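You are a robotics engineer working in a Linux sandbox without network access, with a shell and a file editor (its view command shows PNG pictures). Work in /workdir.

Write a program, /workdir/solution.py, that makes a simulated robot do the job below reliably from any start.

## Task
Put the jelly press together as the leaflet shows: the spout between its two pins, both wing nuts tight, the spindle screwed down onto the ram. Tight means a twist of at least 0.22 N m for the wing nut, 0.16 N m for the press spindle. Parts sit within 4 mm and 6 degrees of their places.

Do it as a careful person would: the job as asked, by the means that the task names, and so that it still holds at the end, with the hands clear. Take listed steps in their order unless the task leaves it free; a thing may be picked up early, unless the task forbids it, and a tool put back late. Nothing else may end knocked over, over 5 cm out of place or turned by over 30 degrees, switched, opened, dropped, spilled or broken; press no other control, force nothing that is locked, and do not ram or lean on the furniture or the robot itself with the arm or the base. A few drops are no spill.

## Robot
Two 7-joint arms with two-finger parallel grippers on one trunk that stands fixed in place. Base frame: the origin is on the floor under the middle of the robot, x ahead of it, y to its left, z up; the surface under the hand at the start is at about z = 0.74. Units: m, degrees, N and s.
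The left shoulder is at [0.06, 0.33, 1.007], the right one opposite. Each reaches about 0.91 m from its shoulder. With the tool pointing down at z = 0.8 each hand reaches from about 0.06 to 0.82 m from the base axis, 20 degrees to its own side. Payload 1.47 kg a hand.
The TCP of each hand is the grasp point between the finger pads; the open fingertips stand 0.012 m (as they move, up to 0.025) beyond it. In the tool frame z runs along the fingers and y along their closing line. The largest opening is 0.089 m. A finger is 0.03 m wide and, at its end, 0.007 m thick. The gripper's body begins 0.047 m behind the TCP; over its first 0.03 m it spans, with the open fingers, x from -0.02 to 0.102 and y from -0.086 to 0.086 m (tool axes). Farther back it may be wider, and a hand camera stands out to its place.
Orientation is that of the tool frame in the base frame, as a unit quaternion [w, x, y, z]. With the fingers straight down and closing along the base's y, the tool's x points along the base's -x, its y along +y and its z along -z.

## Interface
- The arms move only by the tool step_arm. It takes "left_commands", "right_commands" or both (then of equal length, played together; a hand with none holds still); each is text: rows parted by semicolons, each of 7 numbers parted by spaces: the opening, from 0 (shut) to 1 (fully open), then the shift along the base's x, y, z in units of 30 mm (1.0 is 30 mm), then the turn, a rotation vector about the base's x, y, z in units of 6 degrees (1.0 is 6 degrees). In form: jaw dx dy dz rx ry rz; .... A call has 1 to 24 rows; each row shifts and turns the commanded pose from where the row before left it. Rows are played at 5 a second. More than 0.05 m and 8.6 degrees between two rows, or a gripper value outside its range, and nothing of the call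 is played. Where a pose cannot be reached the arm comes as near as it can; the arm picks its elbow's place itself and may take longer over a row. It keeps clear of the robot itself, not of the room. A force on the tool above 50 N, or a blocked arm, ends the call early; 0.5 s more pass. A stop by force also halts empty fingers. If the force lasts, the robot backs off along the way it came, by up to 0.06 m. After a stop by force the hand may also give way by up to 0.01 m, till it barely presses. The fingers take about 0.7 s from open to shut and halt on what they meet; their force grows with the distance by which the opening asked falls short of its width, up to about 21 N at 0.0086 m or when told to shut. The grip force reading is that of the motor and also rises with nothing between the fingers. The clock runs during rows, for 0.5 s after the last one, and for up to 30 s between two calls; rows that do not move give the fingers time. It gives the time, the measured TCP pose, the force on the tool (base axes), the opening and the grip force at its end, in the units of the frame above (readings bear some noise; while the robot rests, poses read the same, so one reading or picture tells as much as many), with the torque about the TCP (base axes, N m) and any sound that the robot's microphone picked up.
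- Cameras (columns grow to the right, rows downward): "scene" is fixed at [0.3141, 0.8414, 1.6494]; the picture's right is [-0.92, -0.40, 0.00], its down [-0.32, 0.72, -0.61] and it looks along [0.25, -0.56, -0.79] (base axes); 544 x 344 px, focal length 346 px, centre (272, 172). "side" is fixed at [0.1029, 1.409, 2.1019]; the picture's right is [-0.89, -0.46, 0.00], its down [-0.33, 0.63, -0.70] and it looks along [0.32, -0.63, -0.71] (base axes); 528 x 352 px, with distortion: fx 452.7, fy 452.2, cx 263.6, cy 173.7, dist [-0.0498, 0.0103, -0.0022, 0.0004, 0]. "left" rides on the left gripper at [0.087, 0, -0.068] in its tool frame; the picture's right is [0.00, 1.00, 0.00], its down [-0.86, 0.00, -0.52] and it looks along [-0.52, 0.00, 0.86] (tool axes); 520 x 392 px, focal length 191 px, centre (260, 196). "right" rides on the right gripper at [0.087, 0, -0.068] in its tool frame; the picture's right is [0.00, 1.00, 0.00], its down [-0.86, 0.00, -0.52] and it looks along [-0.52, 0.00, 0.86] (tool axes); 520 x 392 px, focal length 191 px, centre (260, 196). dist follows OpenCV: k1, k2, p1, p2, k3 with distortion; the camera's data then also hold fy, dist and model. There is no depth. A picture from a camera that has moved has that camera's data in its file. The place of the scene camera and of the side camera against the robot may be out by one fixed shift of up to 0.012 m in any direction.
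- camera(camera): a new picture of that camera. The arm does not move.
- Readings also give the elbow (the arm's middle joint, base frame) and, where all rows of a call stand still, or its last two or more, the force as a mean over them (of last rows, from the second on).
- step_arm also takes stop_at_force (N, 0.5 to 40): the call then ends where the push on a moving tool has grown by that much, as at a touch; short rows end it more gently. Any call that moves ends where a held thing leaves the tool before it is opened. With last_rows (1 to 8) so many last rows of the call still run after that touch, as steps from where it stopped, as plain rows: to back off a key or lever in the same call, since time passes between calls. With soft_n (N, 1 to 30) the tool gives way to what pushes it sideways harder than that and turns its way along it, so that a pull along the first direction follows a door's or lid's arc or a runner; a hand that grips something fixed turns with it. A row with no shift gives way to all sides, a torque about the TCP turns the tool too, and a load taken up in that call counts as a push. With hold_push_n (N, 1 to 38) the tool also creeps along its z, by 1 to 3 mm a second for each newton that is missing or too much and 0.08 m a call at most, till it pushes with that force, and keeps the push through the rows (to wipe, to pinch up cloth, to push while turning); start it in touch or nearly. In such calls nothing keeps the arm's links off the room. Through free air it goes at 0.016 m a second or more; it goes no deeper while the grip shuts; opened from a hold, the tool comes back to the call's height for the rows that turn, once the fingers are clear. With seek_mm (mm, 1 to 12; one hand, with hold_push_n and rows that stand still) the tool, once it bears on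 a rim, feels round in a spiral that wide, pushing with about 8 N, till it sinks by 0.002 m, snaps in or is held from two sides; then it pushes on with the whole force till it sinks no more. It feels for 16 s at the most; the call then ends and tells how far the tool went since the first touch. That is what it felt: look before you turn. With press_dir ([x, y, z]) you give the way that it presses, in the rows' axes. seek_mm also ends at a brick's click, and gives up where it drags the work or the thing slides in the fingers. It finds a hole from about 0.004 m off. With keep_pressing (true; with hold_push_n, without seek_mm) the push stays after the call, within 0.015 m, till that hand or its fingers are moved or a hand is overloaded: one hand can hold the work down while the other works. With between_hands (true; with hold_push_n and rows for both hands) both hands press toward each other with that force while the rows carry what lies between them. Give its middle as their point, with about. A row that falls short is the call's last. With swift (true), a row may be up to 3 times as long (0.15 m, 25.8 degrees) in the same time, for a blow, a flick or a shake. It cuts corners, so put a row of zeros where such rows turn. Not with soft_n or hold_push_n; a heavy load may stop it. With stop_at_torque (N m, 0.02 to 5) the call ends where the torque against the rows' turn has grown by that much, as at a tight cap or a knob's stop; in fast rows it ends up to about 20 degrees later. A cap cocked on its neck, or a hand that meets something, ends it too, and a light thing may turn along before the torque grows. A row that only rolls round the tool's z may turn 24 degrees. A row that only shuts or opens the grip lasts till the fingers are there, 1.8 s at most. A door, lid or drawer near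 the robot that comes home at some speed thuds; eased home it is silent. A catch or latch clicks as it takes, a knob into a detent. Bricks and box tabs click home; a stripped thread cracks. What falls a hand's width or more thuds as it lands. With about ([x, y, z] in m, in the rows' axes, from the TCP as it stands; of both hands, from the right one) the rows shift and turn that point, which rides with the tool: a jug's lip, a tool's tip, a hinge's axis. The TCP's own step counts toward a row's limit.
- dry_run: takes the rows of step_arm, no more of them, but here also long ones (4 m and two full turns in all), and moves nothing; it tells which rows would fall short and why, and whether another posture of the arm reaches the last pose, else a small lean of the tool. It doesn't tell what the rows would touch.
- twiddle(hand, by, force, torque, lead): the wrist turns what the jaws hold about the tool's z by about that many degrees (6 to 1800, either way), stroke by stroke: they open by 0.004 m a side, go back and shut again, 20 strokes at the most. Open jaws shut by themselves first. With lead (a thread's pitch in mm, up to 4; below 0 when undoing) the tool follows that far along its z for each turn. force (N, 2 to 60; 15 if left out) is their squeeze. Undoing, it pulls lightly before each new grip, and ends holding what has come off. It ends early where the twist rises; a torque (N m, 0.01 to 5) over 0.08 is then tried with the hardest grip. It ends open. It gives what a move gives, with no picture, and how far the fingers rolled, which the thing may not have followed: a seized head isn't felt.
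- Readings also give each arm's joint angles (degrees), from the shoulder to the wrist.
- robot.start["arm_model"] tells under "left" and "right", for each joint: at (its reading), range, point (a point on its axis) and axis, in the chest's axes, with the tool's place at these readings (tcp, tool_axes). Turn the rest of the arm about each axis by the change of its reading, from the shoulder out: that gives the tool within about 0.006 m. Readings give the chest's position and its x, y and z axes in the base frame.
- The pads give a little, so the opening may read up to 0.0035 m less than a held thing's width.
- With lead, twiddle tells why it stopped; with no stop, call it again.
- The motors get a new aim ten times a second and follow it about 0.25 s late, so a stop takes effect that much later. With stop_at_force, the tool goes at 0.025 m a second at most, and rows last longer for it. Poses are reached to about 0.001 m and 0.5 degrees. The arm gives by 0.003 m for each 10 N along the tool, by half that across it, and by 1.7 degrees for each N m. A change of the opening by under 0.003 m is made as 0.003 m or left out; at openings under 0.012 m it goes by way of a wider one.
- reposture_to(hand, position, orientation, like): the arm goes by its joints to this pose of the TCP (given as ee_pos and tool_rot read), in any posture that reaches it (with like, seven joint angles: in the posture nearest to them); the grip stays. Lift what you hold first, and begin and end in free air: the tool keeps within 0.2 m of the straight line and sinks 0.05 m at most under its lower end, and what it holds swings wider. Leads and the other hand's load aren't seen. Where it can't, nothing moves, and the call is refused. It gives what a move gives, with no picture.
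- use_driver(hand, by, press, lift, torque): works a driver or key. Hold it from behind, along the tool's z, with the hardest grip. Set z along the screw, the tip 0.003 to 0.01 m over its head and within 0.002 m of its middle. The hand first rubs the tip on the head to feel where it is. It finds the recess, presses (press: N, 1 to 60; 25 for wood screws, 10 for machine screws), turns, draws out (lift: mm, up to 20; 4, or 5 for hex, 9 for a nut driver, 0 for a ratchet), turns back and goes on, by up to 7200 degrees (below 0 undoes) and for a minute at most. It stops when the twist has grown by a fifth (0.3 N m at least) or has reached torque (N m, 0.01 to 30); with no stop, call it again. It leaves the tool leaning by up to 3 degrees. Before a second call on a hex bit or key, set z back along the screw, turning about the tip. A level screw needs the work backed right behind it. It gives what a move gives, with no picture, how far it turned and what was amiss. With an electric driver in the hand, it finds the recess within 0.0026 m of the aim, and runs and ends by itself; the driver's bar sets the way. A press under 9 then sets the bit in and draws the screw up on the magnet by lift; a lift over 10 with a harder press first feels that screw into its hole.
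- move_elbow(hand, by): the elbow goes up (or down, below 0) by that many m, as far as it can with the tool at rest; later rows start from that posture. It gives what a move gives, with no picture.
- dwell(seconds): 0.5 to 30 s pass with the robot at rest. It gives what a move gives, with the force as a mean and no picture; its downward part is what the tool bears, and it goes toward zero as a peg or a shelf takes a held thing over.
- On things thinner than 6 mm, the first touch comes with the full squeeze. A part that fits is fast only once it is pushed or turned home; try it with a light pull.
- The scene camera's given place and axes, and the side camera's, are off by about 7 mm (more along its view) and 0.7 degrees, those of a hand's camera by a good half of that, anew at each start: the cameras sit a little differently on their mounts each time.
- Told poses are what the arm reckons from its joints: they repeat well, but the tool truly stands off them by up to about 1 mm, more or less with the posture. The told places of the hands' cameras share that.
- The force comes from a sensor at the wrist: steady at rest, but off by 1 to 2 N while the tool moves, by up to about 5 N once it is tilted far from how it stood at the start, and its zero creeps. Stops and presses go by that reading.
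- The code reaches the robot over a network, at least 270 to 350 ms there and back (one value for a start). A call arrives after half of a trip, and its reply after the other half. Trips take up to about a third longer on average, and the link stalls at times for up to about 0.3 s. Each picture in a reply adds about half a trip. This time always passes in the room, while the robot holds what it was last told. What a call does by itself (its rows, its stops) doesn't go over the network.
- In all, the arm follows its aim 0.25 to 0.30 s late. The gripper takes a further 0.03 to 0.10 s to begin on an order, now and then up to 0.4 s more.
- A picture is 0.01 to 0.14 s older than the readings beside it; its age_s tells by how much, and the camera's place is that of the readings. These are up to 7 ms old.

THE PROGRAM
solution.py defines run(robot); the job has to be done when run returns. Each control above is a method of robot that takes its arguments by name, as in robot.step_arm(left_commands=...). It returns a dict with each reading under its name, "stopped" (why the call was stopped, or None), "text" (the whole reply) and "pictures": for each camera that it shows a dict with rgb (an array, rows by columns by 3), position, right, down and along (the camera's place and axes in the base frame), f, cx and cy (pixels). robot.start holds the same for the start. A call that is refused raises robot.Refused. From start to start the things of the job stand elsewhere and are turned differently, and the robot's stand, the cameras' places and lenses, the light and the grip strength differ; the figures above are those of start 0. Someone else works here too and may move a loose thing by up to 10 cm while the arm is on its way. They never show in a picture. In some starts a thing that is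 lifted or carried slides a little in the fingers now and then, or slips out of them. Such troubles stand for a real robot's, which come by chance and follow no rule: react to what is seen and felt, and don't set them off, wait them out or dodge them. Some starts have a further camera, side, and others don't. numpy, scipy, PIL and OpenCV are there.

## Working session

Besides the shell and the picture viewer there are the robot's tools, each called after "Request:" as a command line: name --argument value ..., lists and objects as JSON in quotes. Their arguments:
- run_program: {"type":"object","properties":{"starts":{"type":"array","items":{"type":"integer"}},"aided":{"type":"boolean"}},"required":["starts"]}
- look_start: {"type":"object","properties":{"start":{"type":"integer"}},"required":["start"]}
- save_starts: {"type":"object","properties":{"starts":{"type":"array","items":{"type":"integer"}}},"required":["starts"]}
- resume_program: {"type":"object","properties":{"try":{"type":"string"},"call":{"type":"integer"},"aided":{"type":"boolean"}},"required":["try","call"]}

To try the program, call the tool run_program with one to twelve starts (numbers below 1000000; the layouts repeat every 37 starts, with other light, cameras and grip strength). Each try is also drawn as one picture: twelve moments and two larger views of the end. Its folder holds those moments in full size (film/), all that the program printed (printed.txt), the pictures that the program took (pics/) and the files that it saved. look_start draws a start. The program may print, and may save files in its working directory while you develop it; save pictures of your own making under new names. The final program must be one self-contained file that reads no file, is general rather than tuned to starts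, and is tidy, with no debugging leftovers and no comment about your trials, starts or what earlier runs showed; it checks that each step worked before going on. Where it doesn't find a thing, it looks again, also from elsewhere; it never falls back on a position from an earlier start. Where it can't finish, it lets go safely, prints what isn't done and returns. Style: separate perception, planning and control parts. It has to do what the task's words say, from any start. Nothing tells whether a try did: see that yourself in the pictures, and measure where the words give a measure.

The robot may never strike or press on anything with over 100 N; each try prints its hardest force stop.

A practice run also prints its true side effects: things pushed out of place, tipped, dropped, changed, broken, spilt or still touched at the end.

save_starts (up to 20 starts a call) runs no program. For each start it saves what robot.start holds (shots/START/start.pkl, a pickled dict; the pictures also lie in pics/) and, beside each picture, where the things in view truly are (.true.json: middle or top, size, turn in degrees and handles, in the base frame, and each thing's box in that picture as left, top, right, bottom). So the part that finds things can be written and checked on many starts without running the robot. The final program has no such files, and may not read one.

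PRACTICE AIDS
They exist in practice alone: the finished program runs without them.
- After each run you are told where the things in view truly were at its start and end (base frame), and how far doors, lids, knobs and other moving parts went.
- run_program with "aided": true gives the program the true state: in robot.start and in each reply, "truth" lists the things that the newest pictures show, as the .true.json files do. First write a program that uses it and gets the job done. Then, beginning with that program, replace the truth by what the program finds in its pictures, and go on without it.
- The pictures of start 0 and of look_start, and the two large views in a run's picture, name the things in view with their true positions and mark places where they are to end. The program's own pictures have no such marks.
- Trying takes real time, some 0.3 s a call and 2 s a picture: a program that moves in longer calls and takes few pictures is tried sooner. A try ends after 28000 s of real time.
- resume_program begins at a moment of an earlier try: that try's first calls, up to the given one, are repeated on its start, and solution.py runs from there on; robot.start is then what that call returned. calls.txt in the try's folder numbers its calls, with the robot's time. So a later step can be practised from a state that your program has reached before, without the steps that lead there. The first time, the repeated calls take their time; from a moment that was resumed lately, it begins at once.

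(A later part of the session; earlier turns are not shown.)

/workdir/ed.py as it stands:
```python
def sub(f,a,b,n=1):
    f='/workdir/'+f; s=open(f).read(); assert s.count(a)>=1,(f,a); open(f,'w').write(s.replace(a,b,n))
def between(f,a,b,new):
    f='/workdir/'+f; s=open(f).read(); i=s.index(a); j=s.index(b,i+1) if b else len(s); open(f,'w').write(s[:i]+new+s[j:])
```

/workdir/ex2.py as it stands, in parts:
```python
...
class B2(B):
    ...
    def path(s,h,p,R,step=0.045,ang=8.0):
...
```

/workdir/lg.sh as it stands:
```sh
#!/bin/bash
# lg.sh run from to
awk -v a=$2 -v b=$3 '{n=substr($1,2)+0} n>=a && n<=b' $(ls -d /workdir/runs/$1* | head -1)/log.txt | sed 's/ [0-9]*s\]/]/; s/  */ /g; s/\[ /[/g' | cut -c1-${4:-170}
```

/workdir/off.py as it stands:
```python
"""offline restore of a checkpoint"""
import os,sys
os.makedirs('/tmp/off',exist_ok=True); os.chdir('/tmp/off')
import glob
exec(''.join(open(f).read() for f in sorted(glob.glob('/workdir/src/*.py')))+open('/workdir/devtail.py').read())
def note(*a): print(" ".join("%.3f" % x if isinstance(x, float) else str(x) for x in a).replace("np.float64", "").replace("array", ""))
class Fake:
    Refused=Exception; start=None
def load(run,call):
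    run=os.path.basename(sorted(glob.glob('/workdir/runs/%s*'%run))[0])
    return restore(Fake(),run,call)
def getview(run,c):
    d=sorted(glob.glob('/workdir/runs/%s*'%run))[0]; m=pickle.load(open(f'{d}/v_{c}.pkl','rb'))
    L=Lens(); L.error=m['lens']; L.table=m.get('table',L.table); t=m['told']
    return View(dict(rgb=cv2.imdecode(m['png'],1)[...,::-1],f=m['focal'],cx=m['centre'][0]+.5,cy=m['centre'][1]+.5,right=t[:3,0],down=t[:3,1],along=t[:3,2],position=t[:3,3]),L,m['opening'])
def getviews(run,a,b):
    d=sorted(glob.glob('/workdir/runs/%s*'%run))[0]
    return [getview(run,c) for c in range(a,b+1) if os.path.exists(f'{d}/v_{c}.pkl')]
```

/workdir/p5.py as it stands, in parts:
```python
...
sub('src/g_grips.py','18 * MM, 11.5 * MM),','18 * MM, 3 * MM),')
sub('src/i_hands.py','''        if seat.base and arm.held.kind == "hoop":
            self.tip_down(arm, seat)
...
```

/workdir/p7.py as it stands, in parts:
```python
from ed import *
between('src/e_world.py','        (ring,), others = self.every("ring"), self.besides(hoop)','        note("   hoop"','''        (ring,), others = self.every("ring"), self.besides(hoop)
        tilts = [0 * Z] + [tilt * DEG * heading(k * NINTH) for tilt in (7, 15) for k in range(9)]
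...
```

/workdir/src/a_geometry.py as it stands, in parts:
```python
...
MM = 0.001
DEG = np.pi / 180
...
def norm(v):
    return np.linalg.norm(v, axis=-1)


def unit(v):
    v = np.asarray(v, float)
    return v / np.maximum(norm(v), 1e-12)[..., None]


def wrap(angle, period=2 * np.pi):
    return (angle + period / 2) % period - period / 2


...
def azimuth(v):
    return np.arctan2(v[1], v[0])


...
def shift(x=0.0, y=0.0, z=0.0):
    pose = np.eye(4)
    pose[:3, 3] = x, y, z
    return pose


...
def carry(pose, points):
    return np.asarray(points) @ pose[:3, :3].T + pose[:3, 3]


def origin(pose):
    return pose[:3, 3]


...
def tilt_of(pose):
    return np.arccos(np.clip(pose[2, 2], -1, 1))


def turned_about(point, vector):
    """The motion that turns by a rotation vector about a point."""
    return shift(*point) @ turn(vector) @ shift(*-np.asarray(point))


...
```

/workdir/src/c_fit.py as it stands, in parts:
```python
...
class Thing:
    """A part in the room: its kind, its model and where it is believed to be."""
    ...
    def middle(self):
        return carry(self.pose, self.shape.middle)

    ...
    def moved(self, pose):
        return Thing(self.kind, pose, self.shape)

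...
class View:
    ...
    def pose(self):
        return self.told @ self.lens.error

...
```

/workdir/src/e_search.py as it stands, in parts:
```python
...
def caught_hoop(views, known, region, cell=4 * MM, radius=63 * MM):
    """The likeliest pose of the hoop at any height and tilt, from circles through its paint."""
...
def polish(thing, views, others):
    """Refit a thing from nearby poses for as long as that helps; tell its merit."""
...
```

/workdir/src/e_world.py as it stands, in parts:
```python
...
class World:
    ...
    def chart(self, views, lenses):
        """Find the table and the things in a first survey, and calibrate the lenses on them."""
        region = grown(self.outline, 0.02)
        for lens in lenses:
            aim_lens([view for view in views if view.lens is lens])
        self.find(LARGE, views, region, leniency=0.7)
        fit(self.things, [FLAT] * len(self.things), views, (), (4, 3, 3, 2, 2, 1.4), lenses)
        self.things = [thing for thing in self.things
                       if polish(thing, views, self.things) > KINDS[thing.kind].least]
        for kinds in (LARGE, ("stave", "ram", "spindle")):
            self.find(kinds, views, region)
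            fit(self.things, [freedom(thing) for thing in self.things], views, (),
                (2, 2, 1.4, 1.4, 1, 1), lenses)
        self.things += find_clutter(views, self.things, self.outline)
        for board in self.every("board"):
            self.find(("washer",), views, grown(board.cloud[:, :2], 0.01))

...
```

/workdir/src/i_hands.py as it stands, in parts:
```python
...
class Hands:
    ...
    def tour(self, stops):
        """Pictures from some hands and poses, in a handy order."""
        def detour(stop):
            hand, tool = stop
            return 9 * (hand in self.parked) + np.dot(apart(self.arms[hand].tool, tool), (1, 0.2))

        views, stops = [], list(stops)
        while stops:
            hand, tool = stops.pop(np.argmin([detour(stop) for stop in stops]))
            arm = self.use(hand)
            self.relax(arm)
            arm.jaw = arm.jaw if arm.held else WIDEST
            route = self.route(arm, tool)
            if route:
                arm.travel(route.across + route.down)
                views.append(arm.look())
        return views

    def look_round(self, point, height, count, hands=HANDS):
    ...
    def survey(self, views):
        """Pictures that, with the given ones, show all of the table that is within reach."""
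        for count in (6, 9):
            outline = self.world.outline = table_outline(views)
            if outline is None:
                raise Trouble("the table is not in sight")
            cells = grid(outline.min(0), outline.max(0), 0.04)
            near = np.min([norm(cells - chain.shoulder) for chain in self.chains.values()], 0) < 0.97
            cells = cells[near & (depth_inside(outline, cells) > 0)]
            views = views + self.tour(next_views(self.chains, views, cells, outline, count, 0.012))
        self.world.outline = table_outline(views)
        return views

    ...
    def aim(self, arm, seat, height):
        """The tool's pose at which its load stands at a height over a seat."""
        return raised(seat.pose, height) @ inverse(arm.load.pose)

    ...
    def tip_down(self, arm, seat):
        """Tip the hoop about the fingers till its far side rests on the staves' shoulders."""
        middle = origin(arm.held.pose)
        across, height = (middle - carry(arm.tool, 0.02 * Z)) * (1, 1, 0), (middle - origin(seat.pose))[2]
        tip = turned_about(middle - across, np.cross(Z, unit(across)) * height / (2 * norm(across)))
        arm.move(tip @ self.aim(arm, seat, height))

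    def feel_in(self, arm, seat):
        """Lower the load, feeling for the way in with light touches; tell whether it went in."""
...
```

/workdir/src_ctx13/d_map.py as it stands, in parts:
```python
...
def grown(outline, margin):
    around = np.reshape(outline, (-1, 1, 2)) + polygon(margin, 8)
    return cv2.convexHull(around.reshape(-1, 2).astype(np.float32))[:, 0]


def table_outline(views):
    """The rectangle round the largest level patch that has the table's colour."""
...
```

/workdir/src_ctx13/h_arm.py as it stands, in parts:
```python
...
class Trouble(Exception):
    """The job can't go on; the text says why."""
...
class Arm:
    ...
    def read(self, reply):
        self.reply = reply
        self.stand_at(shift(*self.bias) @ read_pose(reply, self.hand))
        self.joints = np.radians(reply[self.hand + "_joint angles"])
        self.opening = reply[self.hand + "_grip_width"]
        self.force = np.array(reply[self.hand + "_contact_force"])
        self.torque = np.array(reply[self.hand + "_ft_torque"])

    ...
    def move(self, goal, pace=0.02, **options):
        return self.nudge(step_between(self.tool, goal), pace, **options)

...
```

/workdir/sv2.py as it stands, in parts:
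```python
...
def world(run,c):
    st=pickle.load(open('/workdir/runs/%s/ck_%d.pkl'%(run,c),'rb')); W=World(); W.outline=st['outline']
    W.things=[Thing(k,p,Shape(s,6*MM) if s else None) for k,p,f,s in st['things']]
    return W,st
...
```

```bash
cd /workdir && cat > e1.py <<'E'
from ed import *
sub('src/i_hands.py','''            outline = self.world.outline = table_outline(views)
            if outline is None:
                raise Trouble("the table is not in sight")
''','''            if not self.world.things:
                self.world.outline = table_outline(views)
            outline = self.world.outline
            if outline is None:
                raise Trouble("the table is not in sight")
''')
sub('src/i_hands.py','''        self.world.outline = table_outline(views)
        return views
''','''        return views
''')
sub('src/e_world.py','''        region = grown(self.outline, 0.02)
        for lens in lenses:''','''        self.outline = table_outline(views)
        region = grown(self.outline, 0.02)
        for lens in lenses:''')
E
python e1.py; grep -h "   hoop" runs/061_*/log.txt | cut -c1-120; grep -c "TIGHT.*True" runs/061_*/log.txt | tr '\n' ' '; ./ctx.sh 061_start415 "LOST" 3 2 1 170; ./ctx.sh 061_start443 "LOST" 22 22 1 170 | grep -v "\. [lr] "
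```

```text
[444 97s]    hoop 0.480 0.283 [0.7   0.202 0.865] [0.699 0.201 0.867] 0.429 2.591
[473 111s]    hoop 0.425 0.220 [0.618 0.251 0.865] [0.616 0.252 0.868] 0.387 3.897
[518 117s]    hoop 0.118 0.314 [0.618 0.146 0.863] [0.615 0.15  0.849] 0.519 16.795
[549 132s]    hoop 0.378 0.246 [0.615 0.149 0.849] [0.616 0.148 0.853] 16.076 15.871
[636 149s]    hoop 0.493 0.280 [0.619 0.149 0.865] [0.616 0.146 0.867] 0.117 1.115
[471 110s]    hoop 0.483 0.453 [0.64  0.195 0.865] [0.637 0.193 0.865] 0.387 0.644
[520 118s]    hoop 0.486 0.288 [0.664 0.098 0.865] [0.665 0.1   0.867] 0.170 1.066
[461 101s]    hoop 0.434 0.271 [0.65  0.267 0.865] [0.647 0.27  0.868] 0.390 1.468
[477 104s]    hoop 0.367 0.290 [0.574 0.14  0.865] [0.57  0.14  0.868] 0.511 1.488
[461 99s]    hoop 0.468 0.300 [0.617 0.126 0.865] [0.616 0.127 0.868] 0.399 0.411
[504 113s]    hoop 0.433 0.433 [0.599 0.087 0.865] [0.597 0.089 0.865] 0.285 0.071
runs/061_start407/log.txt:3 runs/061_start413/log.txt:3 runs/061_start415/log.txt:3 runs/061_start417/log.txt:3 runs/061_start430/log.txt:3 runs/061_start433/log.txt:3 runs/061_start439/log.txt:0 runs/061_start440/log.txt:3 runs/061_start441/log.txt:3 runs/061_start443/log.txt:3 [504] . l 4x[3.5 -0.1 -0.4 -0.3 5.4 -0.1] p [559.7 147.2 902.3] F [0.3 0.1 -1.3] T [0.0 0.1 0.0] w4.9 g27
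[505] . l 3x[0 0 0 0 0 0.] p [559.6 147.3 902.3] F [0.3 0.0 -0.5] T [0.01 0.04 0.01] w14.1 g0
[506] . l 5x[0 0 19.2 0 0 0 ] p [560.3 146.7 921.8] F [0.3 0.0 -0.5] T [0.01 0.03 0.0] w14.1 g0
[507] confirm hoop 0.060 [0.025 -0.009 0.001] 0.090 [-0.533 -0.532 -0.045] [-0.812 2.136 -0.055]
[507] SEATED hoop False [0 0 0.] [0 0 0.]
[507] LOST the hoop does not look seated
[508] . l 9x[0 0 138.2 0 0 0 ] p [560.5 146.7 1059.1] F [0.4 0.2 -0.4] T [-0.01 0.05 0.01] w14.1 g0
[509] . l reposture_to {'position': [0.560 0.146 1.059] 'orientation': [-0.026 -0.701 0.712 0.027] 'like': [19.529 14.583 0.0 82.738 1.334 86.738 -71.486]} p [560.4 146.2
[597] confirm washer 0.860 [-0.234 -0.071 0 ] 0.860 [-0.331 -0.155 -0.14 ] [0 0 0.]
[600] confirm washer 0.600 [0.199 -0.01 -0.001] 0.610 [0.023 0.026 -0.252] [0 0 0.]
[605] inhand washer 0.580 0.650 [0 0 -1.2] [0 0 -0.]
[607] inhand washer 0.650 0.680 [0 0 0.2] [0 0 -0.]
[607] stud [-0.9 0.2]
[607] off [-0.231 0.547 42.119] [0.335 0.209 0.046]
[610] inhand washer 0.660 0.690 [0 0 0.2] [0 0 -0.]
[610] stud [0 0.]
[610] off [0.655 -0.381 34.844] [0.04 -0.19 0.07]
[613] inhand washer 0.640 0.650 [0 0 0.1] [0 0 -0.]
[613] off [0.323 -0.148 17.508] [0.333 0.232 0.057]
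[615] LEFT 1.004
[618] confirm washer 0.630 [0.002 -0.006 -0.002] 0.760 [-0.94 2.042 -2.849] [2.955 -1.988 0.289]
[618] SEATED washer True [-2.308 -0.003 -2.846] [2.96 1.98 0.289]
[618] LOST the washer does not look seated
[635] found washer [((0.71) ([0.583 -0.02  0.918]) 0)]
```

```bash
cd /workdir && cat > t61.py <<'E'
exec(open('/workdir/off.py').read())
for run,a,b,tool in (('061_start415',508,518,(0.5596,0.147)),('059_start358',450,460,(.637,.212)),('059_start358',710,718,(.613,.143))):
    vs=getviews(run,a,b); cs=[c for c in range(a,b+1) if os.path.exists(f'/workdir/runs/{run}/v_{c}.pkl')]
    T=[Thing(k,p) for k,p in pickle.load(open(f'/workdir/runs/{run}/v_{cs[-1]}.pkl','rb'))['things']]
    h=[t for t in T if t.kind=='hoop'][0]; ring=[t for t in T if t.kind=='ring'][0]; o=[t for t in T if t is not h]
    x=h.moved(caught_hoop(vs,o,grown(h.middle[:2],.16))); polish(x,vs,o)
    note(run,x.middle,tilt_of(x.pose)/DEG,'low side rel. to near',wrap(azimuth(x.pose[:3,2])-azimuth(np.array(tool)-origin(ring.pose)[:2]))/DEG)
E
export OMP_NUM_THREADS=1; python t61.py; ./lg.sh 061_start415 496 504 170; ls runs/040_start342/v_* | tail -3; ./lg.sh 040_start342 0 2000 150 | grep -B8 "SEATED hoop" | head -10
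```

```text
061_start415 [0.618 0.148 0.841] 23.560 low side rel. to near -19.414
059_start358 [0.583 0.188 0.849] 17.363 low side rel. to near -73.890
059_start358 [0.579 0.191 0.855] 10.990 low side rel. to near -14.207
[496] . l 3x[0.6 0.4 0. -0.1 -0.3 0.4] p [556.8 147.5 986.4] F [0.0, 0.0, -1.2] T [0.01, 0.04, 0.01] w4.9 g27 
[497] . l 14x[0. 0.1 -57.9 -0.2 0.1 -0.1] {'stop_at_force': 4} p [557. 147.4 929. ] F [0.2, 0.2, -1.1] T [-0.01, 0.07, 0.01] w4.9 g27 
[498] inhand hoop 0.770 0.770 [-0. 0. 0.3] [-0.3 -0. -0. ] 
[498] confirm ring 0.500 [0.065 -0.015 0.001] 0.500 [0.038 -0.113 0.386] [0. 0. -0.148]
[498] off [0.159 0.024 38.761] [0.045 0.284 0.197]
[499] . l 3x[-0.2 -0.1 0. 0.2 -0.2 -0.2] p [557. 147.3 928.9] F [0.3, 0.1, -1.1] T [0.0, 0.08, 0.01] w4.9 g26 
[500] . l 6x[-0.2 0. -16.9 0.1 0.1 0.4] {'stop_at_force': 4} p [556.8 147.4 912.1] F [0.3, 0.0, -1.1] T [0.02, 0.08, 0.01] w4.9 g26 
[501] inhand hoop 0.760 0.760 [-0. 0. 0.2] [-0.2 0. 0. ] 
[501] confirm ring 0.570 [0.266 -0.043 0. ] 0.570 [0.312 -0.092 0.081] [0. 0. 0.063]
[501] off [0.087 0.065 21.888] [-0.054 0.082 0.162]
[502] . l 3x[0. 0. 0.1 0.1 0. -0.2] {'stop_at_force': 4} p [556.8 147.4 911.9] F [0.2, 0.0, -1.3] T [0.02, 0.06, 0.02] w4.9 g26 
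[503] . l 9x[0. 0. -9.9 0. 0. 0. ] {'stop_at_force': 4} p [556.6 147.5 902.7] F [0.2, 0.3, -1.0] T [-0.03, 0.07, 0.01] w4.9 g26 
[503] LEFT 0.735
[504] . l 4x[3.5 -0.1 -0.4 -0.3 5.4 -0.1] p [559.7 147.2 902.3] F [0.3, 0.1, -1.3] T [0.0, 0.1, 0.0] w4.9 g27 
runs/040_start342/v_91.pkl
runs/040_start342/v_94.pkl
runs/040_start342/v_99.pkl
[438] off [0.138 -0.532 22.461] [-0.21 -0.107 -0.135]
[439] . l 3x[-0. 0.4 -0.2 0.2 0. 0.1] {'stop_at_force': 4} p [595. 237.2 913.4] F [-0.2, -0.2, -0.2] T [0.07, -0.03, 0.02] w4.8 g26 
[440] . l 9x[0. 0. -10.2 0. 0. 0. ] {'stop_at_force': 4} p [595.2 237.4 902.7] F [-0.2, -0.1, -0.3] T [0.06, -0.01, 0.01] w4.8 g26 
[440] LEFT -0.516
[441] . l 4x[0.2 -2.9 -0.1 5.1 0.3 0. ] p [595.9 234.3 902.7] F [-0.5, 0.2, -0.2] T [-0.02, -0.07, 0.01] w4.8 g26 
[442] . l 3x[0. 0. 0. 0. 0. 0.] p [595.8 234.3 902.7] F [-0.5, 0.2, 0.5] T [-0.04, -0.07, 0.0] w14.0 g0 
[443] . l 5x[0. 0. 19.4 0. 0. 0. ] p [594.9 234. 921.9] F [-0.4, 0.0, 0.3] T [-0.01, -0.06, -0.01] w14.0 g0 
[444] confirm hoop 0.070 [-0.015 -0.002 0.003] 0.090 [0.346 0.332 0.188] [0.297 -1.291 -0.855]
[444] SEATED hoop False [-0. -0. 0.] [0. 0. 0.]
```

```bash
cd /workdir && cat > e1.py <<'E'
from ed import *
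between('src/i_hands.py','    def tip_down(self, arm, seat):','    def feel_in(self','''    def tip_down(self, arm, seat):
        """Tip the hoop till its far side rests, with its near side well over the shoulders."""
        middle = origin(arm.held.pose)
        across, height = (middle - carry(arm.tool, 0.02 * Z)) * (1, 1, 0), middle[2] - seat.pose[2, 3]
        tip = turned_about(middle - across, np.cross(Z, unit(across)) * height / (2 * norm(across)))
        arm.move(shift(*unit(across) * 0.8 * MM) @ tip @ self.aim(arm, seat, height))

''')
E
python e1.py; ./build.sh; rm -rf src_ctx14; cp -r src src_ctx14; du -sh runs; df -h . | tail -1
```

```text
12G	runs
/dev/vda        252G   14G   68G  17% /
```

Request:
run_program --starts '[408,409,410,411,412,416,418,422,425,439]'

```text
start 408: the program ran to its end; ended at 2945 s after 1278 calls; force stops 0; side effects: none; picture: runs/064_start408/film.png
truly, at the start (base frame, m): jelly press stand middle [0.665, 0.3, 0.835], turned -90.0 degrees; juice pan middle [0.519, 0.651, 0.75], turned -150.0 degrees; socket ring middle [0.76, 0.533, 0.749], turned -82.0 degrees; oak stave middle [0.438, -0.04, 0.787], turned 76.0 degrees; oak stave middle [0.515, 0.175, 0.787], turned 36.0 degrees; oak stave middle [0.806, 0.26, 0.787], turned 75.0 degrees; oak stave middle [0.485, -0.197, 0.787], turned -150.0 degrees; oak stave middle [0.602, 0.144, 0.787], turned -3.0 degrees; oak stave middle [0.681, 0.008, 0.787], turned 157.0 degrees; oak stave middle [0.432, 0.146, 0.787], turned 61.0 degrees; oak stave middle [0.702, -0.036, 0.787], turned 158.0 degrees; oak stave middle [0.683, 0.133, 0.787], turned -175.0 degrees; basket hoop middle [0.815, 0.052, 0.748], turned -95.0 degrees; wooden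 ram middle [0.749, 0.697, 0.788], turned -39.0 degrees; press yoke middle [0.462, 0.316, 0.751], turned -88.0 degrees; thick washer middle [0.601, -0.1, 0.758], turned -90.0 degrees
truly, at the end (base frame, m): jelly press stand middle [0.665, 0.3, 0.835], turned -90.0 degrees; juice pan middle [0.651, 0.301, 0.782], turned -89.0 degrees; socket ring middle [0.663, 0.301, 0.785], turned 110.0 degrees; oak stave middle [0.694, 0.253, 0.827], turned 31.0 degrees; oak stave middle [0.656, 0.246, 0.827], turned -9.0 degrees; oak stave middle [0.718, 0.283, 0.827], turned -110.0 degrees; oak stave middle [0.622, 0.337, 0.827], turned -130.0 degrees; oak stave middle [0.655, 0.357, 0.827], turned -169.0 degrees; oak stave middle [0.622, 0.265, 0.827], turned -50.0 degrees; oak stave middle [0.693, 0.35, 0.827], turned 151.0 degrees; oak stave middle [0.609, 0.301, 0.827], turned -89.0 degrees; oak stave middle [0.718, 0.321, 0.827], turned -69.0 degrees; basket hoop middle [0.667, 0.302, 0.865], turned -89.0 degrees; wooden ram middle [0.665, 0.302, 0.842], turned -178.0 degrees; press yoke middle [0.665, 0.299, 0.911], turned 90.0 degrees; thick washer middle [0.665, 0.188, 0.918], turned -33.0 degrees
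Setback: the pan does not go in
Setback: the ring does not go in
Setback: the nut slipped out of the fingers
The press is put together.

start 409: the program ran to its end; ended at 2433 s after 982 calls; force stops 0; side effects: none; picture: runs/064_start409/film.png
truly, at the start (base frame, m): jelly press stand middle [0.669, 0.264, 0.835], turned -92.0 degrees; juice pan middle [0.54, 0.624, 0.75], turned -143.0 degrees; socket ring middle [0.777, 0.495, 0.749], turned -90.0 degrees; oak stave middle [0.46, 0.355, 0.787], turned -95.0 degrees; oak stave middle [0.621, 0.086, 0.787], turned 21.0 degrees; oak stave middle [0.473, -0.241, 0.787], turned -82.0 degrees; oak stave middle [0.45, 0.212, 0.787], turned 71.0 degrees; oak stave middle [0.523, -0.269, 0.787], turned -177.0 degrees; oak stave middle [0.442, -0.053, 0.787], turned -62.0 degrees; oak stave middle [0.453, 0.108, 0.787], turned -151.0 degrees; oak stave middle [0.512, -0.221, 0.787], turned -108.0 degrees; oak stave middle [0.431, 0.013, 0.787], turned -10.0 degrees; basket hoop middle [0.753, -0.003, 0.748], turned -46.0 degrees; wooden ram middle [0.818, 0.688, 0.788], turned 144.0 degrees; press yoke middle [0.509, 0.234, 0.751], turned -89.0 degrees; thick washer middle [0.601, -0.15, 0.758], turned -90.0 degrees
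truly, at the end (base frame, m): jelly press stand middle [0.669, 0.264, 0.835], turned -92.0 degrees; juice pan middle [0.654, 0.264, 0.782], turned -92.0 degrees; socket ring middle [0.667, 0.265, 0.785], turned 68.0 degrees; oak stave middle [0.661, 0.32, 0.827], turned 7.0 degrees; oak stave middle [0.657, 0.209, 0.827], turned -13.0 degrees; oak stave middle [0.723, 0.281, 0.827], turned -73.0 degrees; oak stave middle [0.699, 0.312, 0.827], turned 147.0 degrees; oak stave middle [0.613, 0.266, 0.827], turned 87.0 degrees; oak stave middle [0.625, 0.229, 0.827], turned -52.0 degrees; oak stave middle [0.695, 0.214, 0.827], turned 27.0 degrees; oak stave middle [0.721, 0.243, 0.827], turned 68.0 degrees; oak stave middle [0.627, 0.302, 0.827], turned -133.0 degrees; basket hoop middle [0.669, 0.266, 0.865], turned 27.0 degrees; wooden ram middle [0.669, 0.264, 0.842], turned -38.0 degrees; press yoke middle [0.669, 0.263, 0.911], turned 88.0 degrees; thick washer middle [0.665, 0.152, 0.918], turned -89.0 degrees
The press is put together.

start 410: the program ran to its end; ended at 2191 s after 936 calls; force stops 0; side effects: none; picture: runs/064_start410/film.png
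truly, at the start (base frame, m): jelly press stand middle [0.601, 0.251, 0.835], turned -6.0 degrees; juice pan middle [0.471, 0.534, 0.75], turned -87.0 degrees; socket ring middle [0.692, 0.496, 0.749], turned -81.0 degrees; oak stave middle [0.392, 0.03, 0.795], turned -91.0 degrees; oak stave middle [0.563, -0.073, 0.787], turned -1.0 degrees; oak stave middle [0.539, 0.09, 0.787], turned 40.0 degrees; oak stave middle [0.428, 0.266, 0.787], turned -99.0 degrees; oak stave middle [0.361, -0.194, 0.787], turned -106.0 degrees; oak stave middle [0.446, 0.092, 0.787], turned -75.0 degrees; oak stave middle [0.454, -0.283, 0.787], turned 151.0 degrees; oak stave middle [0.349, 0.087, 0.787], turned -63.0 degrees; oak stave middle [0.556, 0.027, 0.787], turned 85.0 degrees; basket hoop middle [0.684, 0.015, 0.748], turned -102.0 degrees; wooden ram middle [0.735, 0.732, 0.788], turned 106.0 degrees; press yoke middle [0.374, 0.256, 0.751], turned -84.0 degrees; thick washer middle [0.533, -0.152, 0.758], turned -92.0 degrees
truly, at the end (base frame, m): jelly press stand middle [0.601, 0.251, 0.835], turned -6.0 degrees; juice pan middle [0.6, 0.237, 0.782], turned -6.0 degrees; socket ring middle [0.603, 0.249, 0.785], turned -166.0 degrees; oak stave middle [0.562, 0.213, 0.827], turned -46.0 degrees; oak stave middle [0.633, 0.205, 0.827], turned -146.0 degrees; oak stave middle [0.656, 0.236, 0.827], turned 74.0 degrees; oak stave middle [0.589, 0.306, 0.827], turned 14.0 degrees; oak stave middle [0.627, 0.302, 0.827], turned -26.0 degrees; oak stave middle [0.546, 0.247, 0.827], turned -86.0 degrees; oak stave middle [0.596, 0.196, 0.827], turned 174.0 degrees; oak stave middle [0.557, 0.285, 0.827], turned 54.0 degrees; oak stave middle [0.654, 0.274, 0.827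], turned 114.0 degrees; basket hoop middle [0.601, 0.25, 0.865], turned 154.0 degrees; wooden ram middle [0.603, 0.251, 0.842], turned 81.0 degrees; press yoke middle [0.601, 0.251, 0.911], turned -6.0 degrees; thick washer middle [0.712, 0.238, 0.918], turned -96.0 degrees
Setback: the pan is not where it was
The press is put together.

start 411: the program ran to its end; ended at 2672 s after 1120 calls; force stops 0; side effects: none; picture: runs/064_start411/film.png
truly, at the start (base frame, m): jelly press stand middle [0.567, 0.142, 0.835], turned -91.0 degrees; juice pan middle [0.496, 0.621, 0.75], turned -85.0 degrees; socket ring middle [0.588, 0.416, 0.749], turned -162.0 degrees; oak stave middle [0.428, 0.03, 0.787], turned 121.0 degrees; oak stave middle [0.54, -0.058, 0.787], turned -124.0 degrees; oak stave middle [0.72, 0.011, 0.787], turned 151.0 degrees; oak stave middle [0.381, 0.034, 0.787], turned -91.0 degrees; oak stave middle [0.542, -0.177, 0.787], turned 172.0 degrees; oak stave middle [0.7, -0.256, 0.787], turned 161.0 degrees; oak stave middle [0.468, -0.346, 0.787], turned -127.0 degrees; oak stave middle [0.534, -0.37, 0.787], turned -93.0 degrees; oak stave middle [0.51, -0.015, 0.787], turned 175.0 degrees; basket hoop middle [0.653, -0.099, 0.748], turned -98.0 degrees; wooden ram middle [0.8, 0.534, 0.788], turned 60.0 degrees; press yoke middle [0.391, 0.224, 0.751], turned -104.0 degrees; thick washer middle [0.501, -0.25, 0.758], turned -90.0 degrees
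truly, at the end (base frame, m): jelly press stand middle [0.567, 0.142, 0.835], turned -91.0 degrees; juice pan middle [0.554, 0.142, 0.782], turned -92.0 degrees; socket ring middle [0.57, 0.144, 0.785], turned -13.0 degrees; oak stave middle [0.563, 0.197, 0.827], turned -173.0 degrees; oak stave middle [0.596, 0.092, 0.827], turned 27.0 degrees; oak stave middle [0.621, 0.12, 0.827], turned -113.0 degrees; oak stave middle [0.6, 0.189, 0.827], turned -33.0 degrees; oak stave middle [0.528, 0.18, 0.827], turned 47.0 degrees; oak stave middle [0.525, 0.109, 0.827], turned -53.0 degrees; oak stave middle [0.513, 0.145, 0.827], turned -93.0 degrees; oak stave middle [0.623, 0.159, 0.827], turned -73.0 degrees; oak stave middle [0.557, 0.088, 0.827], turned 167.0 degrees; basket hoop middle [0.569, 0.14, 0.865], turned 147.0 degrees; wooden ram middle [0.571, 0.142, 0.842], turned -122.0 degrees; press yoke middle [0.568, 0.141, 0.911], turned 88.0 degrees; thick washer middle [0.569, 0.253, 0.918], turned -87.0 degrees
Setback: the nut was not gripped well
Setback: the nut does not go in
Setback: the spindle is not where it was
The press is put together.

start 412: the program ran to its end; ended at 2407 s after 978 calls; force stops 1, the hardest at 50 N; side effects: none; picture: runs/064_start412/film.png
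truly, at the start (base frame, m): jelly press stand middle [0.565, 0.25, 0.835], turned -87.0 degrees; juice pan middle [0.435, 0.605, 0.75], turned 12.0 degrees; socket ring middle [0.656, 0.484, 0.749], turned -86.0 degrees; oak stave middle [0.333, 0.143, 0.787], turned 83.0 degrees; oak stave middle [0.333, 0.03, 0.787], turned -86.0 degrees; oak stave middle [0.334, 0.091, 0.787], turned -90.0 degrees; oak stave middle [0.37, -0.234, 0.787], turned -29.0 degrees; oak stave middle [0.336, -0.127, 0.787], turned 173.0 degrees; oak stave middle [0.716, 0.155, 0.787], turned 168.0 degrees; oak stave middle [0.544, -0.298, 0.787], turned -98.0 degrees; oak stave middle [0.389, 0.113, 0.787], turned -137.0 degrees; oak stave middle [0.732, 0.317, 0.787], turned 89.0 degrees; basket hoop middle [0.652, 0.02, 0.748], turned -3.0 degrees; wooden ram middle [0.814, 0.627, 0.788], turned -61.0 degrees; press yoke middle [0.382, 0.297, 0.751], turned -91.0 degrees; thick washer middle [0.501, -0.15, 0.758], turned -90.0 degrees
truly, at the end (base frame, m): jelly press stand middle [0.565, 0.25, 0.835], turned -87.0 degrees; juice pan middle [0.551, 0.25, 0.782], turned -87.0 degrees; socket ring middle [0.564, 0.252, 0.785], turned 73.0 degrees; oak stave middle [0.596, 0.204, 0.827], turned -147.0 degrees; oak stave middle [0.525, 0.212, 0.827], turned -47.0 degrees; oak stave middle [0.521, 0.285, 0.827], turned -127.0 degrees; oak stave middle [0.62, 0.235, 0.827], turned 73.0 degrees; oak stave middle [0.618, 0.273, 0.827], turned 113.0 degrees; oak stave middle [0.554, 0.306, 0.827], turned -167.0 degrees; oak stave middle [0.51, 0.248, 0.827], turned 93.0 degrees; oak stave middle [0.559, 0.196, 0.827], turned 173.0 degrees; oak stave middle [0.592, 0.301, 0.827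], turned 153.0 degrees; basket hoop middle [0.566, 0.25, 0.865], turned -167.0 degrees; wooden ram middle [0.566, 0.25, 0.842], turned 120.0 degrees; press yoke middle [0.565, 0.25, 0.911], turned 93.0 degrees; thick washer middle [0.57, 0.138, 0.918], turned -178.0 degrees
Setback: the hoop is not where it was
Setback: the nut slipped out of the fingers
Setback: the nut was not gripped well
The press is put together.

start 416: the program ran to its end; ended at 2586 s after 1061 calls; force stops 0; side effects: none; picture: runs/064_start416/film.png
truly, at the start (base frame, m): jelly press stand middle [0.597, 0.175, 0.835], turned -95.0 degrees; juice pan middle [0.467, 0.481, 0.75], turned 66.0 degrees; socket ring middle [0.75, 0.463, 0.749], turned 74.0 degrees; oak stave middle [0.577, -0.15, 0.787], turned 82.0 degrees; oak stave middle [0.402, 0.031, 0.787], turned 154.0 degrees; oak stave middle [0.564, -0.005, 0.787], turned 1.0 degrees; oak stave middle [0.724, -0.242, 0.787], turned -13.0 degrees; oak stave middle [0.499, -0.193, 0.787], turned 178.0 degrees; oak stave middle [0.56, -0.34, 0.787], turned 142.0 degrees; oak stave middle [0.497, -0.368, 0.787], turned 148.0 degrees; oak stave middle [0.438, -0.345, 0.787], turned -177.0 degrees; oak stave middle [0.747, 0.037, 0.787], turned -66.0 degrees; basket hoop middle [0.673, -0.085, 0.748], turned -176.0 degrees; wooden ram middle [0.818, 0.64, 0.788], turned 51.0 degrees; press yoke middle [0.41, 0.187, 0.751], turned 104.0 degrees; thick washer middle [0.551, -0.25, 0.758], turned -90.0 degrees
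truly, at the end (base frame, m): jelly press stand middle [0.597, 0.175, 0.835], turned -95.0 degrees; juice pan middle [0.583, 0.175, 0.782], turned -95.0 degrees; socket ring middle [0.6, 0.175, 0.785], turned -55.0 degrees; oak stave middle [0.63, 0.22, 0.827], turned 145.0 degrees; oak stave middle [0.585, 0.12, 0.827], turned -15.0 degrees; oak stave middle [0.594, 0.229, 0.827], turned 5.0 degrees; oak stave middle [0.553, 0.142, 0.827], turned 125.0 degrees; oak stave middle [0.623, 0.123, 0.827], turned -154.0 degrees; oak stave middle [0.543, 0.179, 0.827], turned -94.0 degrees; oak stave middle [0.653, 0.189, 0.827], turned -75.0 degrees; oak stave middle [0.65, 0.151, 0.827], turned 65.0 degrees; oak stave middle [0.559, 0.213, 0.827], turned -135.0 degrees; basket hoop middle [0.6, 0.175, 0.865], turned -55.0 degrees; wooden ram middle [0.6, 0.174, 0.842], turned -53.0 degrees; press yoke middle [0.598, 0.175, 0.911], turned -95.0 degrees; thick washer middle [0.588, 0.064, 0.918], turned 27.0 degrees
Setback: the nut is not where it was
The press is put together.

start 418: the program ran to its end; ended at 2565 s after 1019 calls; force stops 0; side effects: none; picture: runs/064_start418/film.png
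truly, at the start (base frame, m): jelly press stand middle [0.567, 0.291, 0.835], turned -173.0 degrees; juice pan middle [0.405, 0.687, 0.75], turned 166.0 degrees; socket ring middle [0.632, 0.523, 0.749], turned -108.0 degrees; oak stave middle [0.32, 0.138, 0.787], turned -145.0 degrees; oak stave middle [0.566, 0.14, 0.787], turned -178.0 degrees; oak stave middle [0.431, -0.262, 0.787], turned 110.0 degrees; oak stave middle [0.287, 0.38, 0.787], turned -34.0 degrees; oak stave middle [0.302, -0.017, 0.787], turned -66.0 degrees; oak stave middle [0.353, -0.194, 0.787], turned -128.0 degrees; oak stave middle [0.695, -0.048, 0.787], turned 18.0 degrees; oak stave middle [0.551, -0.195, 0.787], turned 37.0 degrees; oak stave middle [0.443, -0.205, 0.787], turned 108.0 degrees; basket hoop middle [0.544, 0.038, 0.748], turned 99.0 degrees; wooden ram middle [0.637, 0.773, 0.788], turned 119.0 degrees; press yoke middle [0.343, 0.301, 0.751], turned -93.0 degrees; thick washer middle [0.451, -0.1, 0.758], turned -90.0 degrees
truly, at the end (base frame, m): jelly press stand middle [0.567, 0.291, 0.835], turned -173.0 degrees; juice pan middle [0.566, 0.306, 0.782], turned -174.0 degrees; socket ring middle [0.565, 0.292, 0.785], turned 67.0 degrees; oak stave middle [0.522, 0.257, 0.827], turned -53.0 degrees; oak stave middle [0.62, 0.308, 0.827], turned 106.0 degrees; oak stave middle [0.554, 0.237, 0.827], turned 167.0 degrees; oak stave middle [0.511, 0.294, 0.827], turned -93.0 degrees; oak stave middle [0.619, 0.269, 0.827], turned 67.0 degrees; oak stave middle [0.598, 0.337, 0.827], turned -33.0 degrees; oak stave middle [0.592, 0.241, 0.827], turned 27.0 degrees; oak stave middle [0.56, 0.347, 0.827], turned -173.0 degrees; oak stave middle [0.526, 0.329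, 0.827], turned -133.0 degrees; basket hoop middle [0.568, 0.289, 0.865], turned -173.0 degrees; wooden ram middle [0.568, 0.291, 0.842], turned -64.0 degrees; press yoke middle [0.567, 0.291, 0.911], turned 7.0 degrees; thick washer middle [0.678, 0.303, 0.918], turned -172.0 degrees
Setback: the nut slipped out of the fingers
The press is put together.

start 422: the program ran to its end; ended at 2591 s after 1041 calls; force stops 0; side effects: none; picture: runs/064_start422/film.png
truly, at the start (base frame, m): jelly press stand middle [0.61, 0.156, 0.835], turned -99.0 degrees; juice pan middle [0.454, 0.472, 0.75], turned -82.0 degrees; socket ring middle [0.687, 0.4, 0.749], turned -91.0 degrees; oak stave middle [0.439, -0.382, 0.787], turned -179.0 degrees; oak stave middle [0.345, -0.162, 0.787], turned -78.0 degrees; oak stave middle [0.647, -0.373, 0.787], turned 148.0 degrees; oak stave middle [0.338, -0.007, 0.787], turned -93.0 degrees; oak stave middle [0.332, -0.1, 0.787], turned -119.0 degrees; oak stave middle [0.528, -0.049, 0.787], turned 62.0 degrees; oak stave middle [0.482, -0.363, 0.787], turned -62.0 degrees; oak stave middle [0.387, -0.337, 0.787], turned -120.0 degrees; oak stave middle [0.448, 0.126, 0.787], turned 101.0 degrees; basket hoop middle [0.65, -0.105, 0.748], turned 65.0 degrees; wooden ram middle [0.683, 0.595, 0.788], turned 47.0 degrees; press yoke middle [0.375, 0.158, 0.751], turned -92.0 degrees; thick washer middle [0.501, -0.25, 0.758], turned -90.0 degrees
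truly, at the end (base frame, m): jelly press stand middle [0.61, 0.156, 0.835], turned -99.0 degrees; juice pan middle [0.596, 0.158, 0.782], turned -99.0 degrees; socket ring middle [0.608, 0.157, 0.785], turned 61.0 degrees; oak stave middle [0.665, 0.166, 0.827], turned -80.0 degrees; oak stave middle [0.573, 0.198, 0.827], turned -139.0 degrees; oak stave middle [0.555, 0.165, 0.827], turned -99.0 degrees; oak stave middle [0.646, 0.199, 0.827], turned -39.0 degrees; oak stave middle [0.63, 0.103, 0.827], turned 21.0 degrees; oak stave middle [0.592, 0.103, 0.827], turned -20.0 degrees; oak stave middle [0.659, 0.129, 0.827], turned 61.0 degrees; oak stave middle [0.562, 0.127, 0.827], turned 121.0 degrees; oak stave middle [0.609, 0.212, 0.827], turned -179.0 degrees; basket hoop middle [0.608, 0.156, 0.865], turned 61.0 degrees; wooden ram middle [0.609, 0.155, 0.842], turned -142.0 degrees; press yoke middle [0.61, 0.156, 0.911], turned 81.0 degrees; thick washer middle [0.627, 0.266, 0.918], turned 174.0 degrees
Setback: the nut does not go in
The press is put together.

start 425: the program ran to its end; ended at 2753 s after 1136 calls; force stops 0; side effects: none; picture: runs/064_start425/film.png
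truly, at the start (base frame, m): jelly press stand middle [0.646, 0.207, 0.835], turned -88.0 degrees; juice pan middle [0.498, 0.52, 0.75], turned 166.0 degrees; socket ring middle [0.733, 0.453, 0.749], turned 74.0 degrees; oak stave middle [0.381, -0.008, 0.787], turned 134.0 degrees; oak stave middle [0.632, 0.021, 0.787], turned 77.0 degrees; oak stave middle [0.504, 0.123, 0.787], turned -84.0 degrees; oak stave middle [0.455, -0.277, 0.787], turned 80.0 degrees; oak stave middle [0.497, -0.296, 0.787], turned -80.0 degrees; oak stave middle [0.381, 0.055, 0.787], turned -171.0 degrees; oak stave middle [0.719, -0.183, 0.787], turned -108.0 degrees; oak stave middle [0.549, -0.313, 0.787], turned -106.0 degrees; oak stave middle [0.379, -0.072, 0.787], turned -179.0 degrees; basket hoop middle [0.733, -0.043, 0.748], turned -82.0 degrees; wooden ram middle [0.739, 0.702, 0.788], turned -92.0 degrees; press yoke middle [0.435, 0.2, 0.751], turned -90.0 degrees; thick washer middle [0.551, -0.2, 0.758], turned -90.0 degrees
truly, at the end (base frame, m): jelly press stand middle [0.646, 0.207, 0.835], turned -88.0 degrees; juice pan middle [0.632, 0.207, 0.782], turned -88.0 degrees; socket ring middle [0.647, 0.21, 0.785], turned -9.0 degrees; oak stave middle [0.676, 0.16, 0.827], turned -149.0 degrees; oak stave middle [0.674, 0.257, 0.827], turned 151.0 degrees; oak stave middle [0.636, 0.262, 0.827], turned 12.0 degrees; oak stave middle [0.7, 0.189, 0.827], turned 71.0 degrees; oak stave middle [0.591, 0.207, 0.827], turned 91.0 degrees; oak stave middle [0.638, 0.152, 0.827], turned 171.0 degrees; oak stave middle [0.604, 0.171, 0.827], turned -48.0 degrees; oak stave middle [0.699, 0.228, 0.827], turned -69.0 degrees; oak stave middle [0.603, 0.243, 0.827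], turned 51.0 degrees; basket hoop middle [0.649, 0.209, 0.865], turned -49.0 degrees; wooden ram middle [0.647, 0.207, 0.842], turned -151.0 degrees; press yoke middle [0.646, 0.206, 0.911], turned 92.0 degrees; wing nut middle [0.65, 0.095, 0.931], turned 54.0 degrees
Setback: the stave slipped out of the fingers
Setback: the yoke slipped out of the fingers
Setback: the nut slipped out of the fingers
The press is put together.

start 439: the program ran to its end; ended at 2580 s after 1055 calls; force stops 0; side effects: none; picture: runs/064_start439/film.png
truly, at the start (base frame, m): jelly press stand middle [0.648, 0.268, 0.835], turned -88.0 degrees; juice pan middle [0.525, 0.629, 0.75], turned -151.0 degrees; socket ring middle [0.804, 0.515, 0.749], turned -87.0 degrees; oak stave middle [0.502, 0.12, 0.787], turned -161.0 degrees; oak stave middle [0.446, -0.047, 0.787], turned -41.0 degrees; oak stave middle [0.684, 0.07, 0.787], turned 0.0 degrees; oak stave middle [0.615, -0.256, 0.787], turned -17.0 degrees; oak stave middle [0.648, -0.027, 0.787], turned -91.0 degrees; oak stave middle [0.608, -0.124, 0.76], turned 179.0 degrees; oak stave middle [0.443, 0.111, 0.787], turned -58.0 degrees; oak stave middle [0.426, 0.03, 0.787], turned -12.0 degrees; oak stave middle [0.431, -0.165, 0.787], turned -176.0 degrees; basket hoop middle [0.805, -0.002, 0.748], turned 177.0 degrees; wooden ram middle [0.814, 0.68, 0.788], turned -138.0 degrees; press yoke middle [0.465, 0.276, 0.751], turned -92.0 degrees; thick washer middle [0.643, -0.15, 0.758], turned -90.0 degrees
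truly, at the end (base frame, m): jelly press stand middle [0.648, 0.268, 0.835], turned -88.0 degrees; juice pan middle [0.635, 0.267, 0.782], turned -89.0 degrees; socket ring middle [0.648, 0.268, 0.785], turned 71.0 degrees; oak stave middle [0.64, 0.322, 0.827], turned 11.0 degrees; oak stave middle [0.607, 0.303, 0.827], turned -129.0 degrees; oak stave middle [0.642, 0.212, 0.827], turned 171.0 degrees; oak stave middle [0.703, 0.288, 0.827], turned 111.0 degrees; oak stave middle [0.704, 0.25, 0.827], turned 71.0 degrees; oak stave middle [0.595, 0.266, 0.827], turned -89.0 degrees; oak stave middle [0.68, 0.219, 0.827], turned 31.0 degrees; oak stave middle [0.678, 0.317, 0.827], turned -29.0 degrees; oak stave middle [0.608, 0.23, 0.827], turned 131.0 degrees; basket hoop middle [0.649, 0.266, 0.865], turned 111.0 degrees; wooden ram middle [0.65, 0.267, 0.842], turned 43.0 degrees; press yoke middle [0.648, 0.267, 0.911], turned 92.0 degrees; thick washer middle [0.652, 0.155, 0.918], turned -178.0 degrees
Setback: the stave does not look seated
The press is put together.
```

```bash
cd /workdir; for d in runs/064_*; do echo -n "${d:5} "; grep "TIGHT" $d/log.txt | awk '{printf "%s %s %.1f | ", $4,$5,$6}'; echo; done; grep -n "above 50\|force on the tool w\|too high\|overload" runs/064_start412/log.txt | cut -c1-260 | head -3; grep -n "stopped" runs/064_start412/log.txt | grep -v "as much as was asked\|torque" | cut -c1-300 | head
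```

```text
064_start408 nut True -0.2 | nut True -0.1 | spindle True 0.1 | 
064_start409 nut True -0.2 | nut True -0.2 | spindle True 0.1 | 
064_start410 nut True -0.1 | nut True -0.2 | spindle True 0.2 | 
064_start411 nut True -0.1 | nut True -0.2 | spindle True 0.2 | 
064_start412 nut True -0.2 | nut True -0.2 | spindle True 0.1 | 
064_start416 nut True -0.1 | nut True -0.1 | spindle True -0.1 | 
064_start418 nut True -0.2 | nut True -0.1 | spindle True 0.1 | 
064_start422 nut True -0.2 | nut True -0.1 | spindle True 0.0 | 
064_start425 nut True -0.2 | nut True -0.2 | spindle True 0.2 | 
064_start439 nut True -0.2 | nut True -0.1 | spindle True 0.1 | 
883:[676 114s]    . l 1x[0. 0. 0. 0. 0. 0.]  p [570.4 138.6 952.5] F [0.6, -1.7, 0.7] T [0.05, -0.02, 0.11] w24.1 g2 stopped in row 1 (left hand): the held thing left the tool; the commanded pose is now the measured one 
903:[692 120s]    . r 3x[0. 0. 0. 0. 0. 0.]  p [ 347.8 -157.2  775.8] F [-0.9, 0.6, 1.3] T [-0.02, -0.07, 0.04] w35.6 g0 stopped in row 1 (right hand): the force on the tool passed its limit at 50 N (the readings are from after the stop); the commanded pose is now the measured one 
930:[717 127s]    . l 3x[0. 0. 0. 0. 0. 0.]  p [ 356.4 -173.4  769.9] F [0.1, -1.4, 2.9] T [0.13, -0.05, 0.02] w19.9 g24 stopped in row 3 (left hand): the held thing left the tool; the commanded pose is now the measured one 
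```

```bash
cd /workdir && ./lg.sh 064_start412 668 730 210 | grep -v "found\|recheck" | cut -c1-200 | sed 's/; the commanded.*//' | awk '/\[(67[0-9]|68[4-9]|69[0-4]|71[2-9])\]/'
```

```text
[670] . l 5x[0. 0. 0. -0. -0. -4.] p [570.8 138.9 952.3] F [-0.1, -0.5, 0.7] T [0.08, -0.02, 0.0] w22.4 g0 
[670] twist 0.000 22.400 62.991
[671] . l 5x[0. 0. 0. -0. 0. -4.] p [570.9 139.2 952.3] F [0.0, 0.1, 0.7] T [0.08, -0.05, 0.09] w23.5 g2 
[671] twist 0.090 23.500 59.296
[672] . l 5x[0. 0. 0. -0. 0. -4.] p [570.8 138.9 952.3] F [-0.4, -0.6, 0.8] T [0.1, -0.07, 0.05] w23.5 g1 
[672] twist 0.050 23.500 54.979
[673] . l 5x[0. 0. 0. 0. 0. -4.] p [570.9 138.8 952.3] F [-0.2, -0.4, 0.7] T [0.07, -0.05, 0.01] w22.4 g0 
[673] twist 0.010 22.400 51.145
[674] . l 5x[0. 0. 0. 0. 0. -4.] p [570.5 138.6 952.5] F [-0.2, -0.4, 0.7] T [0.08, -0.04, 0.01] w23.2 g1 
[674] twist 0.010 23.200 47.066
[675] . l 5x[0. 0. 0. 0. 0. -4.] p [570.8 139.1 952.6] F [0.6, 0.3, 0.7] T [0.07, -0.01, 0.66] w24.4 g18 
[675] twist 0.660 24.400 44.284
[676] . l 1x[0. 0. 0. 0. 0. 0.] p [570.4 138.6 952.5] F [0.6, -1.7, 0.7] T [0.05, -0.02, 0.11] w24.1 g2 stopped in row 1 (left hand): the held thing left the tool
[677] . l 5x[0. 0. 0. 0. 0. -4.] p [570.8 139.1 952.5] F [0.1, -1.0, 0.6] T [0.05, -0.06, 0.71] w25.5 g19 
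[677] twist 0.710 25.500 40.800
[678] . l 1x[0. 0. 0. 0. 0. 0.] p [570.8 139.1 952.5] F [0.9, 0.1, 0.7] T [0.01, -0.02, 0.73] w25.2 g19 
[679] . l 1x[0. 0. 0. 0. 0. 0.] p [570.8 139.1 952.5] F [0.3, -0.8, 0.8] T [0.07, -0.05, 0.65] w24.9 g18 
[684] . l 2x[0.2 0.6 0. 0. 0.1 -0.1] {'stop_at_force': 10} p [300.4 550.8 1080.6] F [-0.1, -0.5, 0.8] T [0.08, -0.03, 0.0] w54.9 g0 
[684] TAKE right nut [0.348 -0.162 0.748] tilt 97 lean 27 width 0.045 opening 0.067
[685] . r 14x[46.3 389.8 0. -29. 6. 50.2] p [347.9 -159.6 1080. ] F [-1.1, 0.9, 1.1] T [-0.08, -0.1, 0.06] w66.9 g0 
[686] confirm nut 0.530 [0.033 0.115 0. ] 0.530 [0.012 0.221 0. ] [0. 0. -0.037]
[687] . r 3x[-0.4 -0.5 0. -0. -0. 0.1] p [347.6 -160.6 1079.9] F [-1.0, 0.8, 1.2] T [-0.05, -0.09, 0.05] w66.9 g0 
[688] . r 16x[-0.1 0.5 -285.6 -0.1 -0.1 0. ] {'stop_at_force': 10} p [346.9 -160. 794.8] F [-1.1, 0.7, 1.3] T [-0.03, -0.1, 0.06] w66.9 g0 
[689] confirm nut 0.440 [-0.199 0.146 0. ] 0.580 [-1.532 1.596 0. ] [0. 0. 2.694]
[690] . r 3x[-0.9 1.5 -4.5 -0. -0. 2.8] p [345.9 -159. 791.2] F [-0.7, 0.7, 1.3] T [-0.02, -0.05, 0.03] w66.9 g0 
[691] . r 6x[0.1 0.5 -17.5 -0. 0. -0.3] {'stop_at_force': 4} p [346.3 -158.6 773.2] F [-0.8, 0.8, 1.4] T [-0.03, -0.06, 0.04] w66.9 g0 
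[692] . r 3x[0. 0. 0. 0. 0. 0.] p [347.8 -157.2 775.8] F [-0.9, 0.6, 1.3] T [-0.02, -0.07, 0.04] w35.6 g0 stopped in row 1 (right hand): the force on the tool passed its limit at 50 N (the readings ar
[693] . r 9x[0. 0. 30. 0. 0. 0.] {'stop_at_force': 8} p [347.8 -157.3 805.7] F [-0.8, 1.2, 1.2] T [-0.09, -0.06, 0.03] w0.0 g13 
[693] LOST the nut slipped out of the fingers
[693] CHECKPOINT ['nut']
[694] . r 15x[0. 0. 254.2 0. 0. 0. ] p [347.6 -156.8 1060.8] F [-0.9, 0.9, 1.2] T [-0.07, -0.07, 0.04] w0.0 g13 
[712] . l 3x[1. 1. 0. 0. -0.1 -0.1] p [355.9 -172.8 1080.5] F [-0.2, -0.4, 1.0] T [0.11, -0.04, 0.01] w66.9 g0 
[713] . l 16x[0.2 -0.7 -281.6 0. -0.1 -0.2] {'stop_at_force': 10} p [356.1 -173.5 798.3] F [-0.3, -0.8, 1.1] T [0.17, -0.07, 0.02] w66.4 g0 
[714] confirm nut 0.560 [0.378 0.325 0. ] 0.590 [0.61 0.534 0. ] [0. -0. 0.219]
[715] . l 3x[0.1 0.8 -3.3 0. -0. 0.5] p [356. -172.7 795.1] F [-0.3, -0.9, 0.9] T [0.17, -0.06, 0.01] w66.4 g0 
[716] . l 8x[0.2 -0. -26.3 0. -0.1 -0. ] {'stop_at_force': 4} p [356.1 -172.7 768.7] F [-0.1, -0.8, 0.9] T [0.17, -0.03, 0.0] w66.9 g0 
[717] . l 3x[0. 0. 0. 0. 0. 0.] p [356.4 -173.4 769.9] F [0.1, -1.4, 2.9] T [0.13, -0.05, 0.02] w19.9 g24 stopped in row 3 (left hand): the held thing left the tool
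[718] . l 3x[0. 0. 0. 0. 0. 0.] p [356.6 -173.4 770.2] F [-0.1, -0.8, 1.1] T [0.16, -0.02, 0.0] w66.9 g0 
[719] . l 6x[0. 0. 30.2 0. 0. 0. ] p [356.2 -173.6 800.1] F [0.0, -0.6, 0.8] T [0.12, -0.01, -0.01] w66.9 g0 
[719] LOST the nut was not gripped well
[719] CHECKPOINT ['nut']
```

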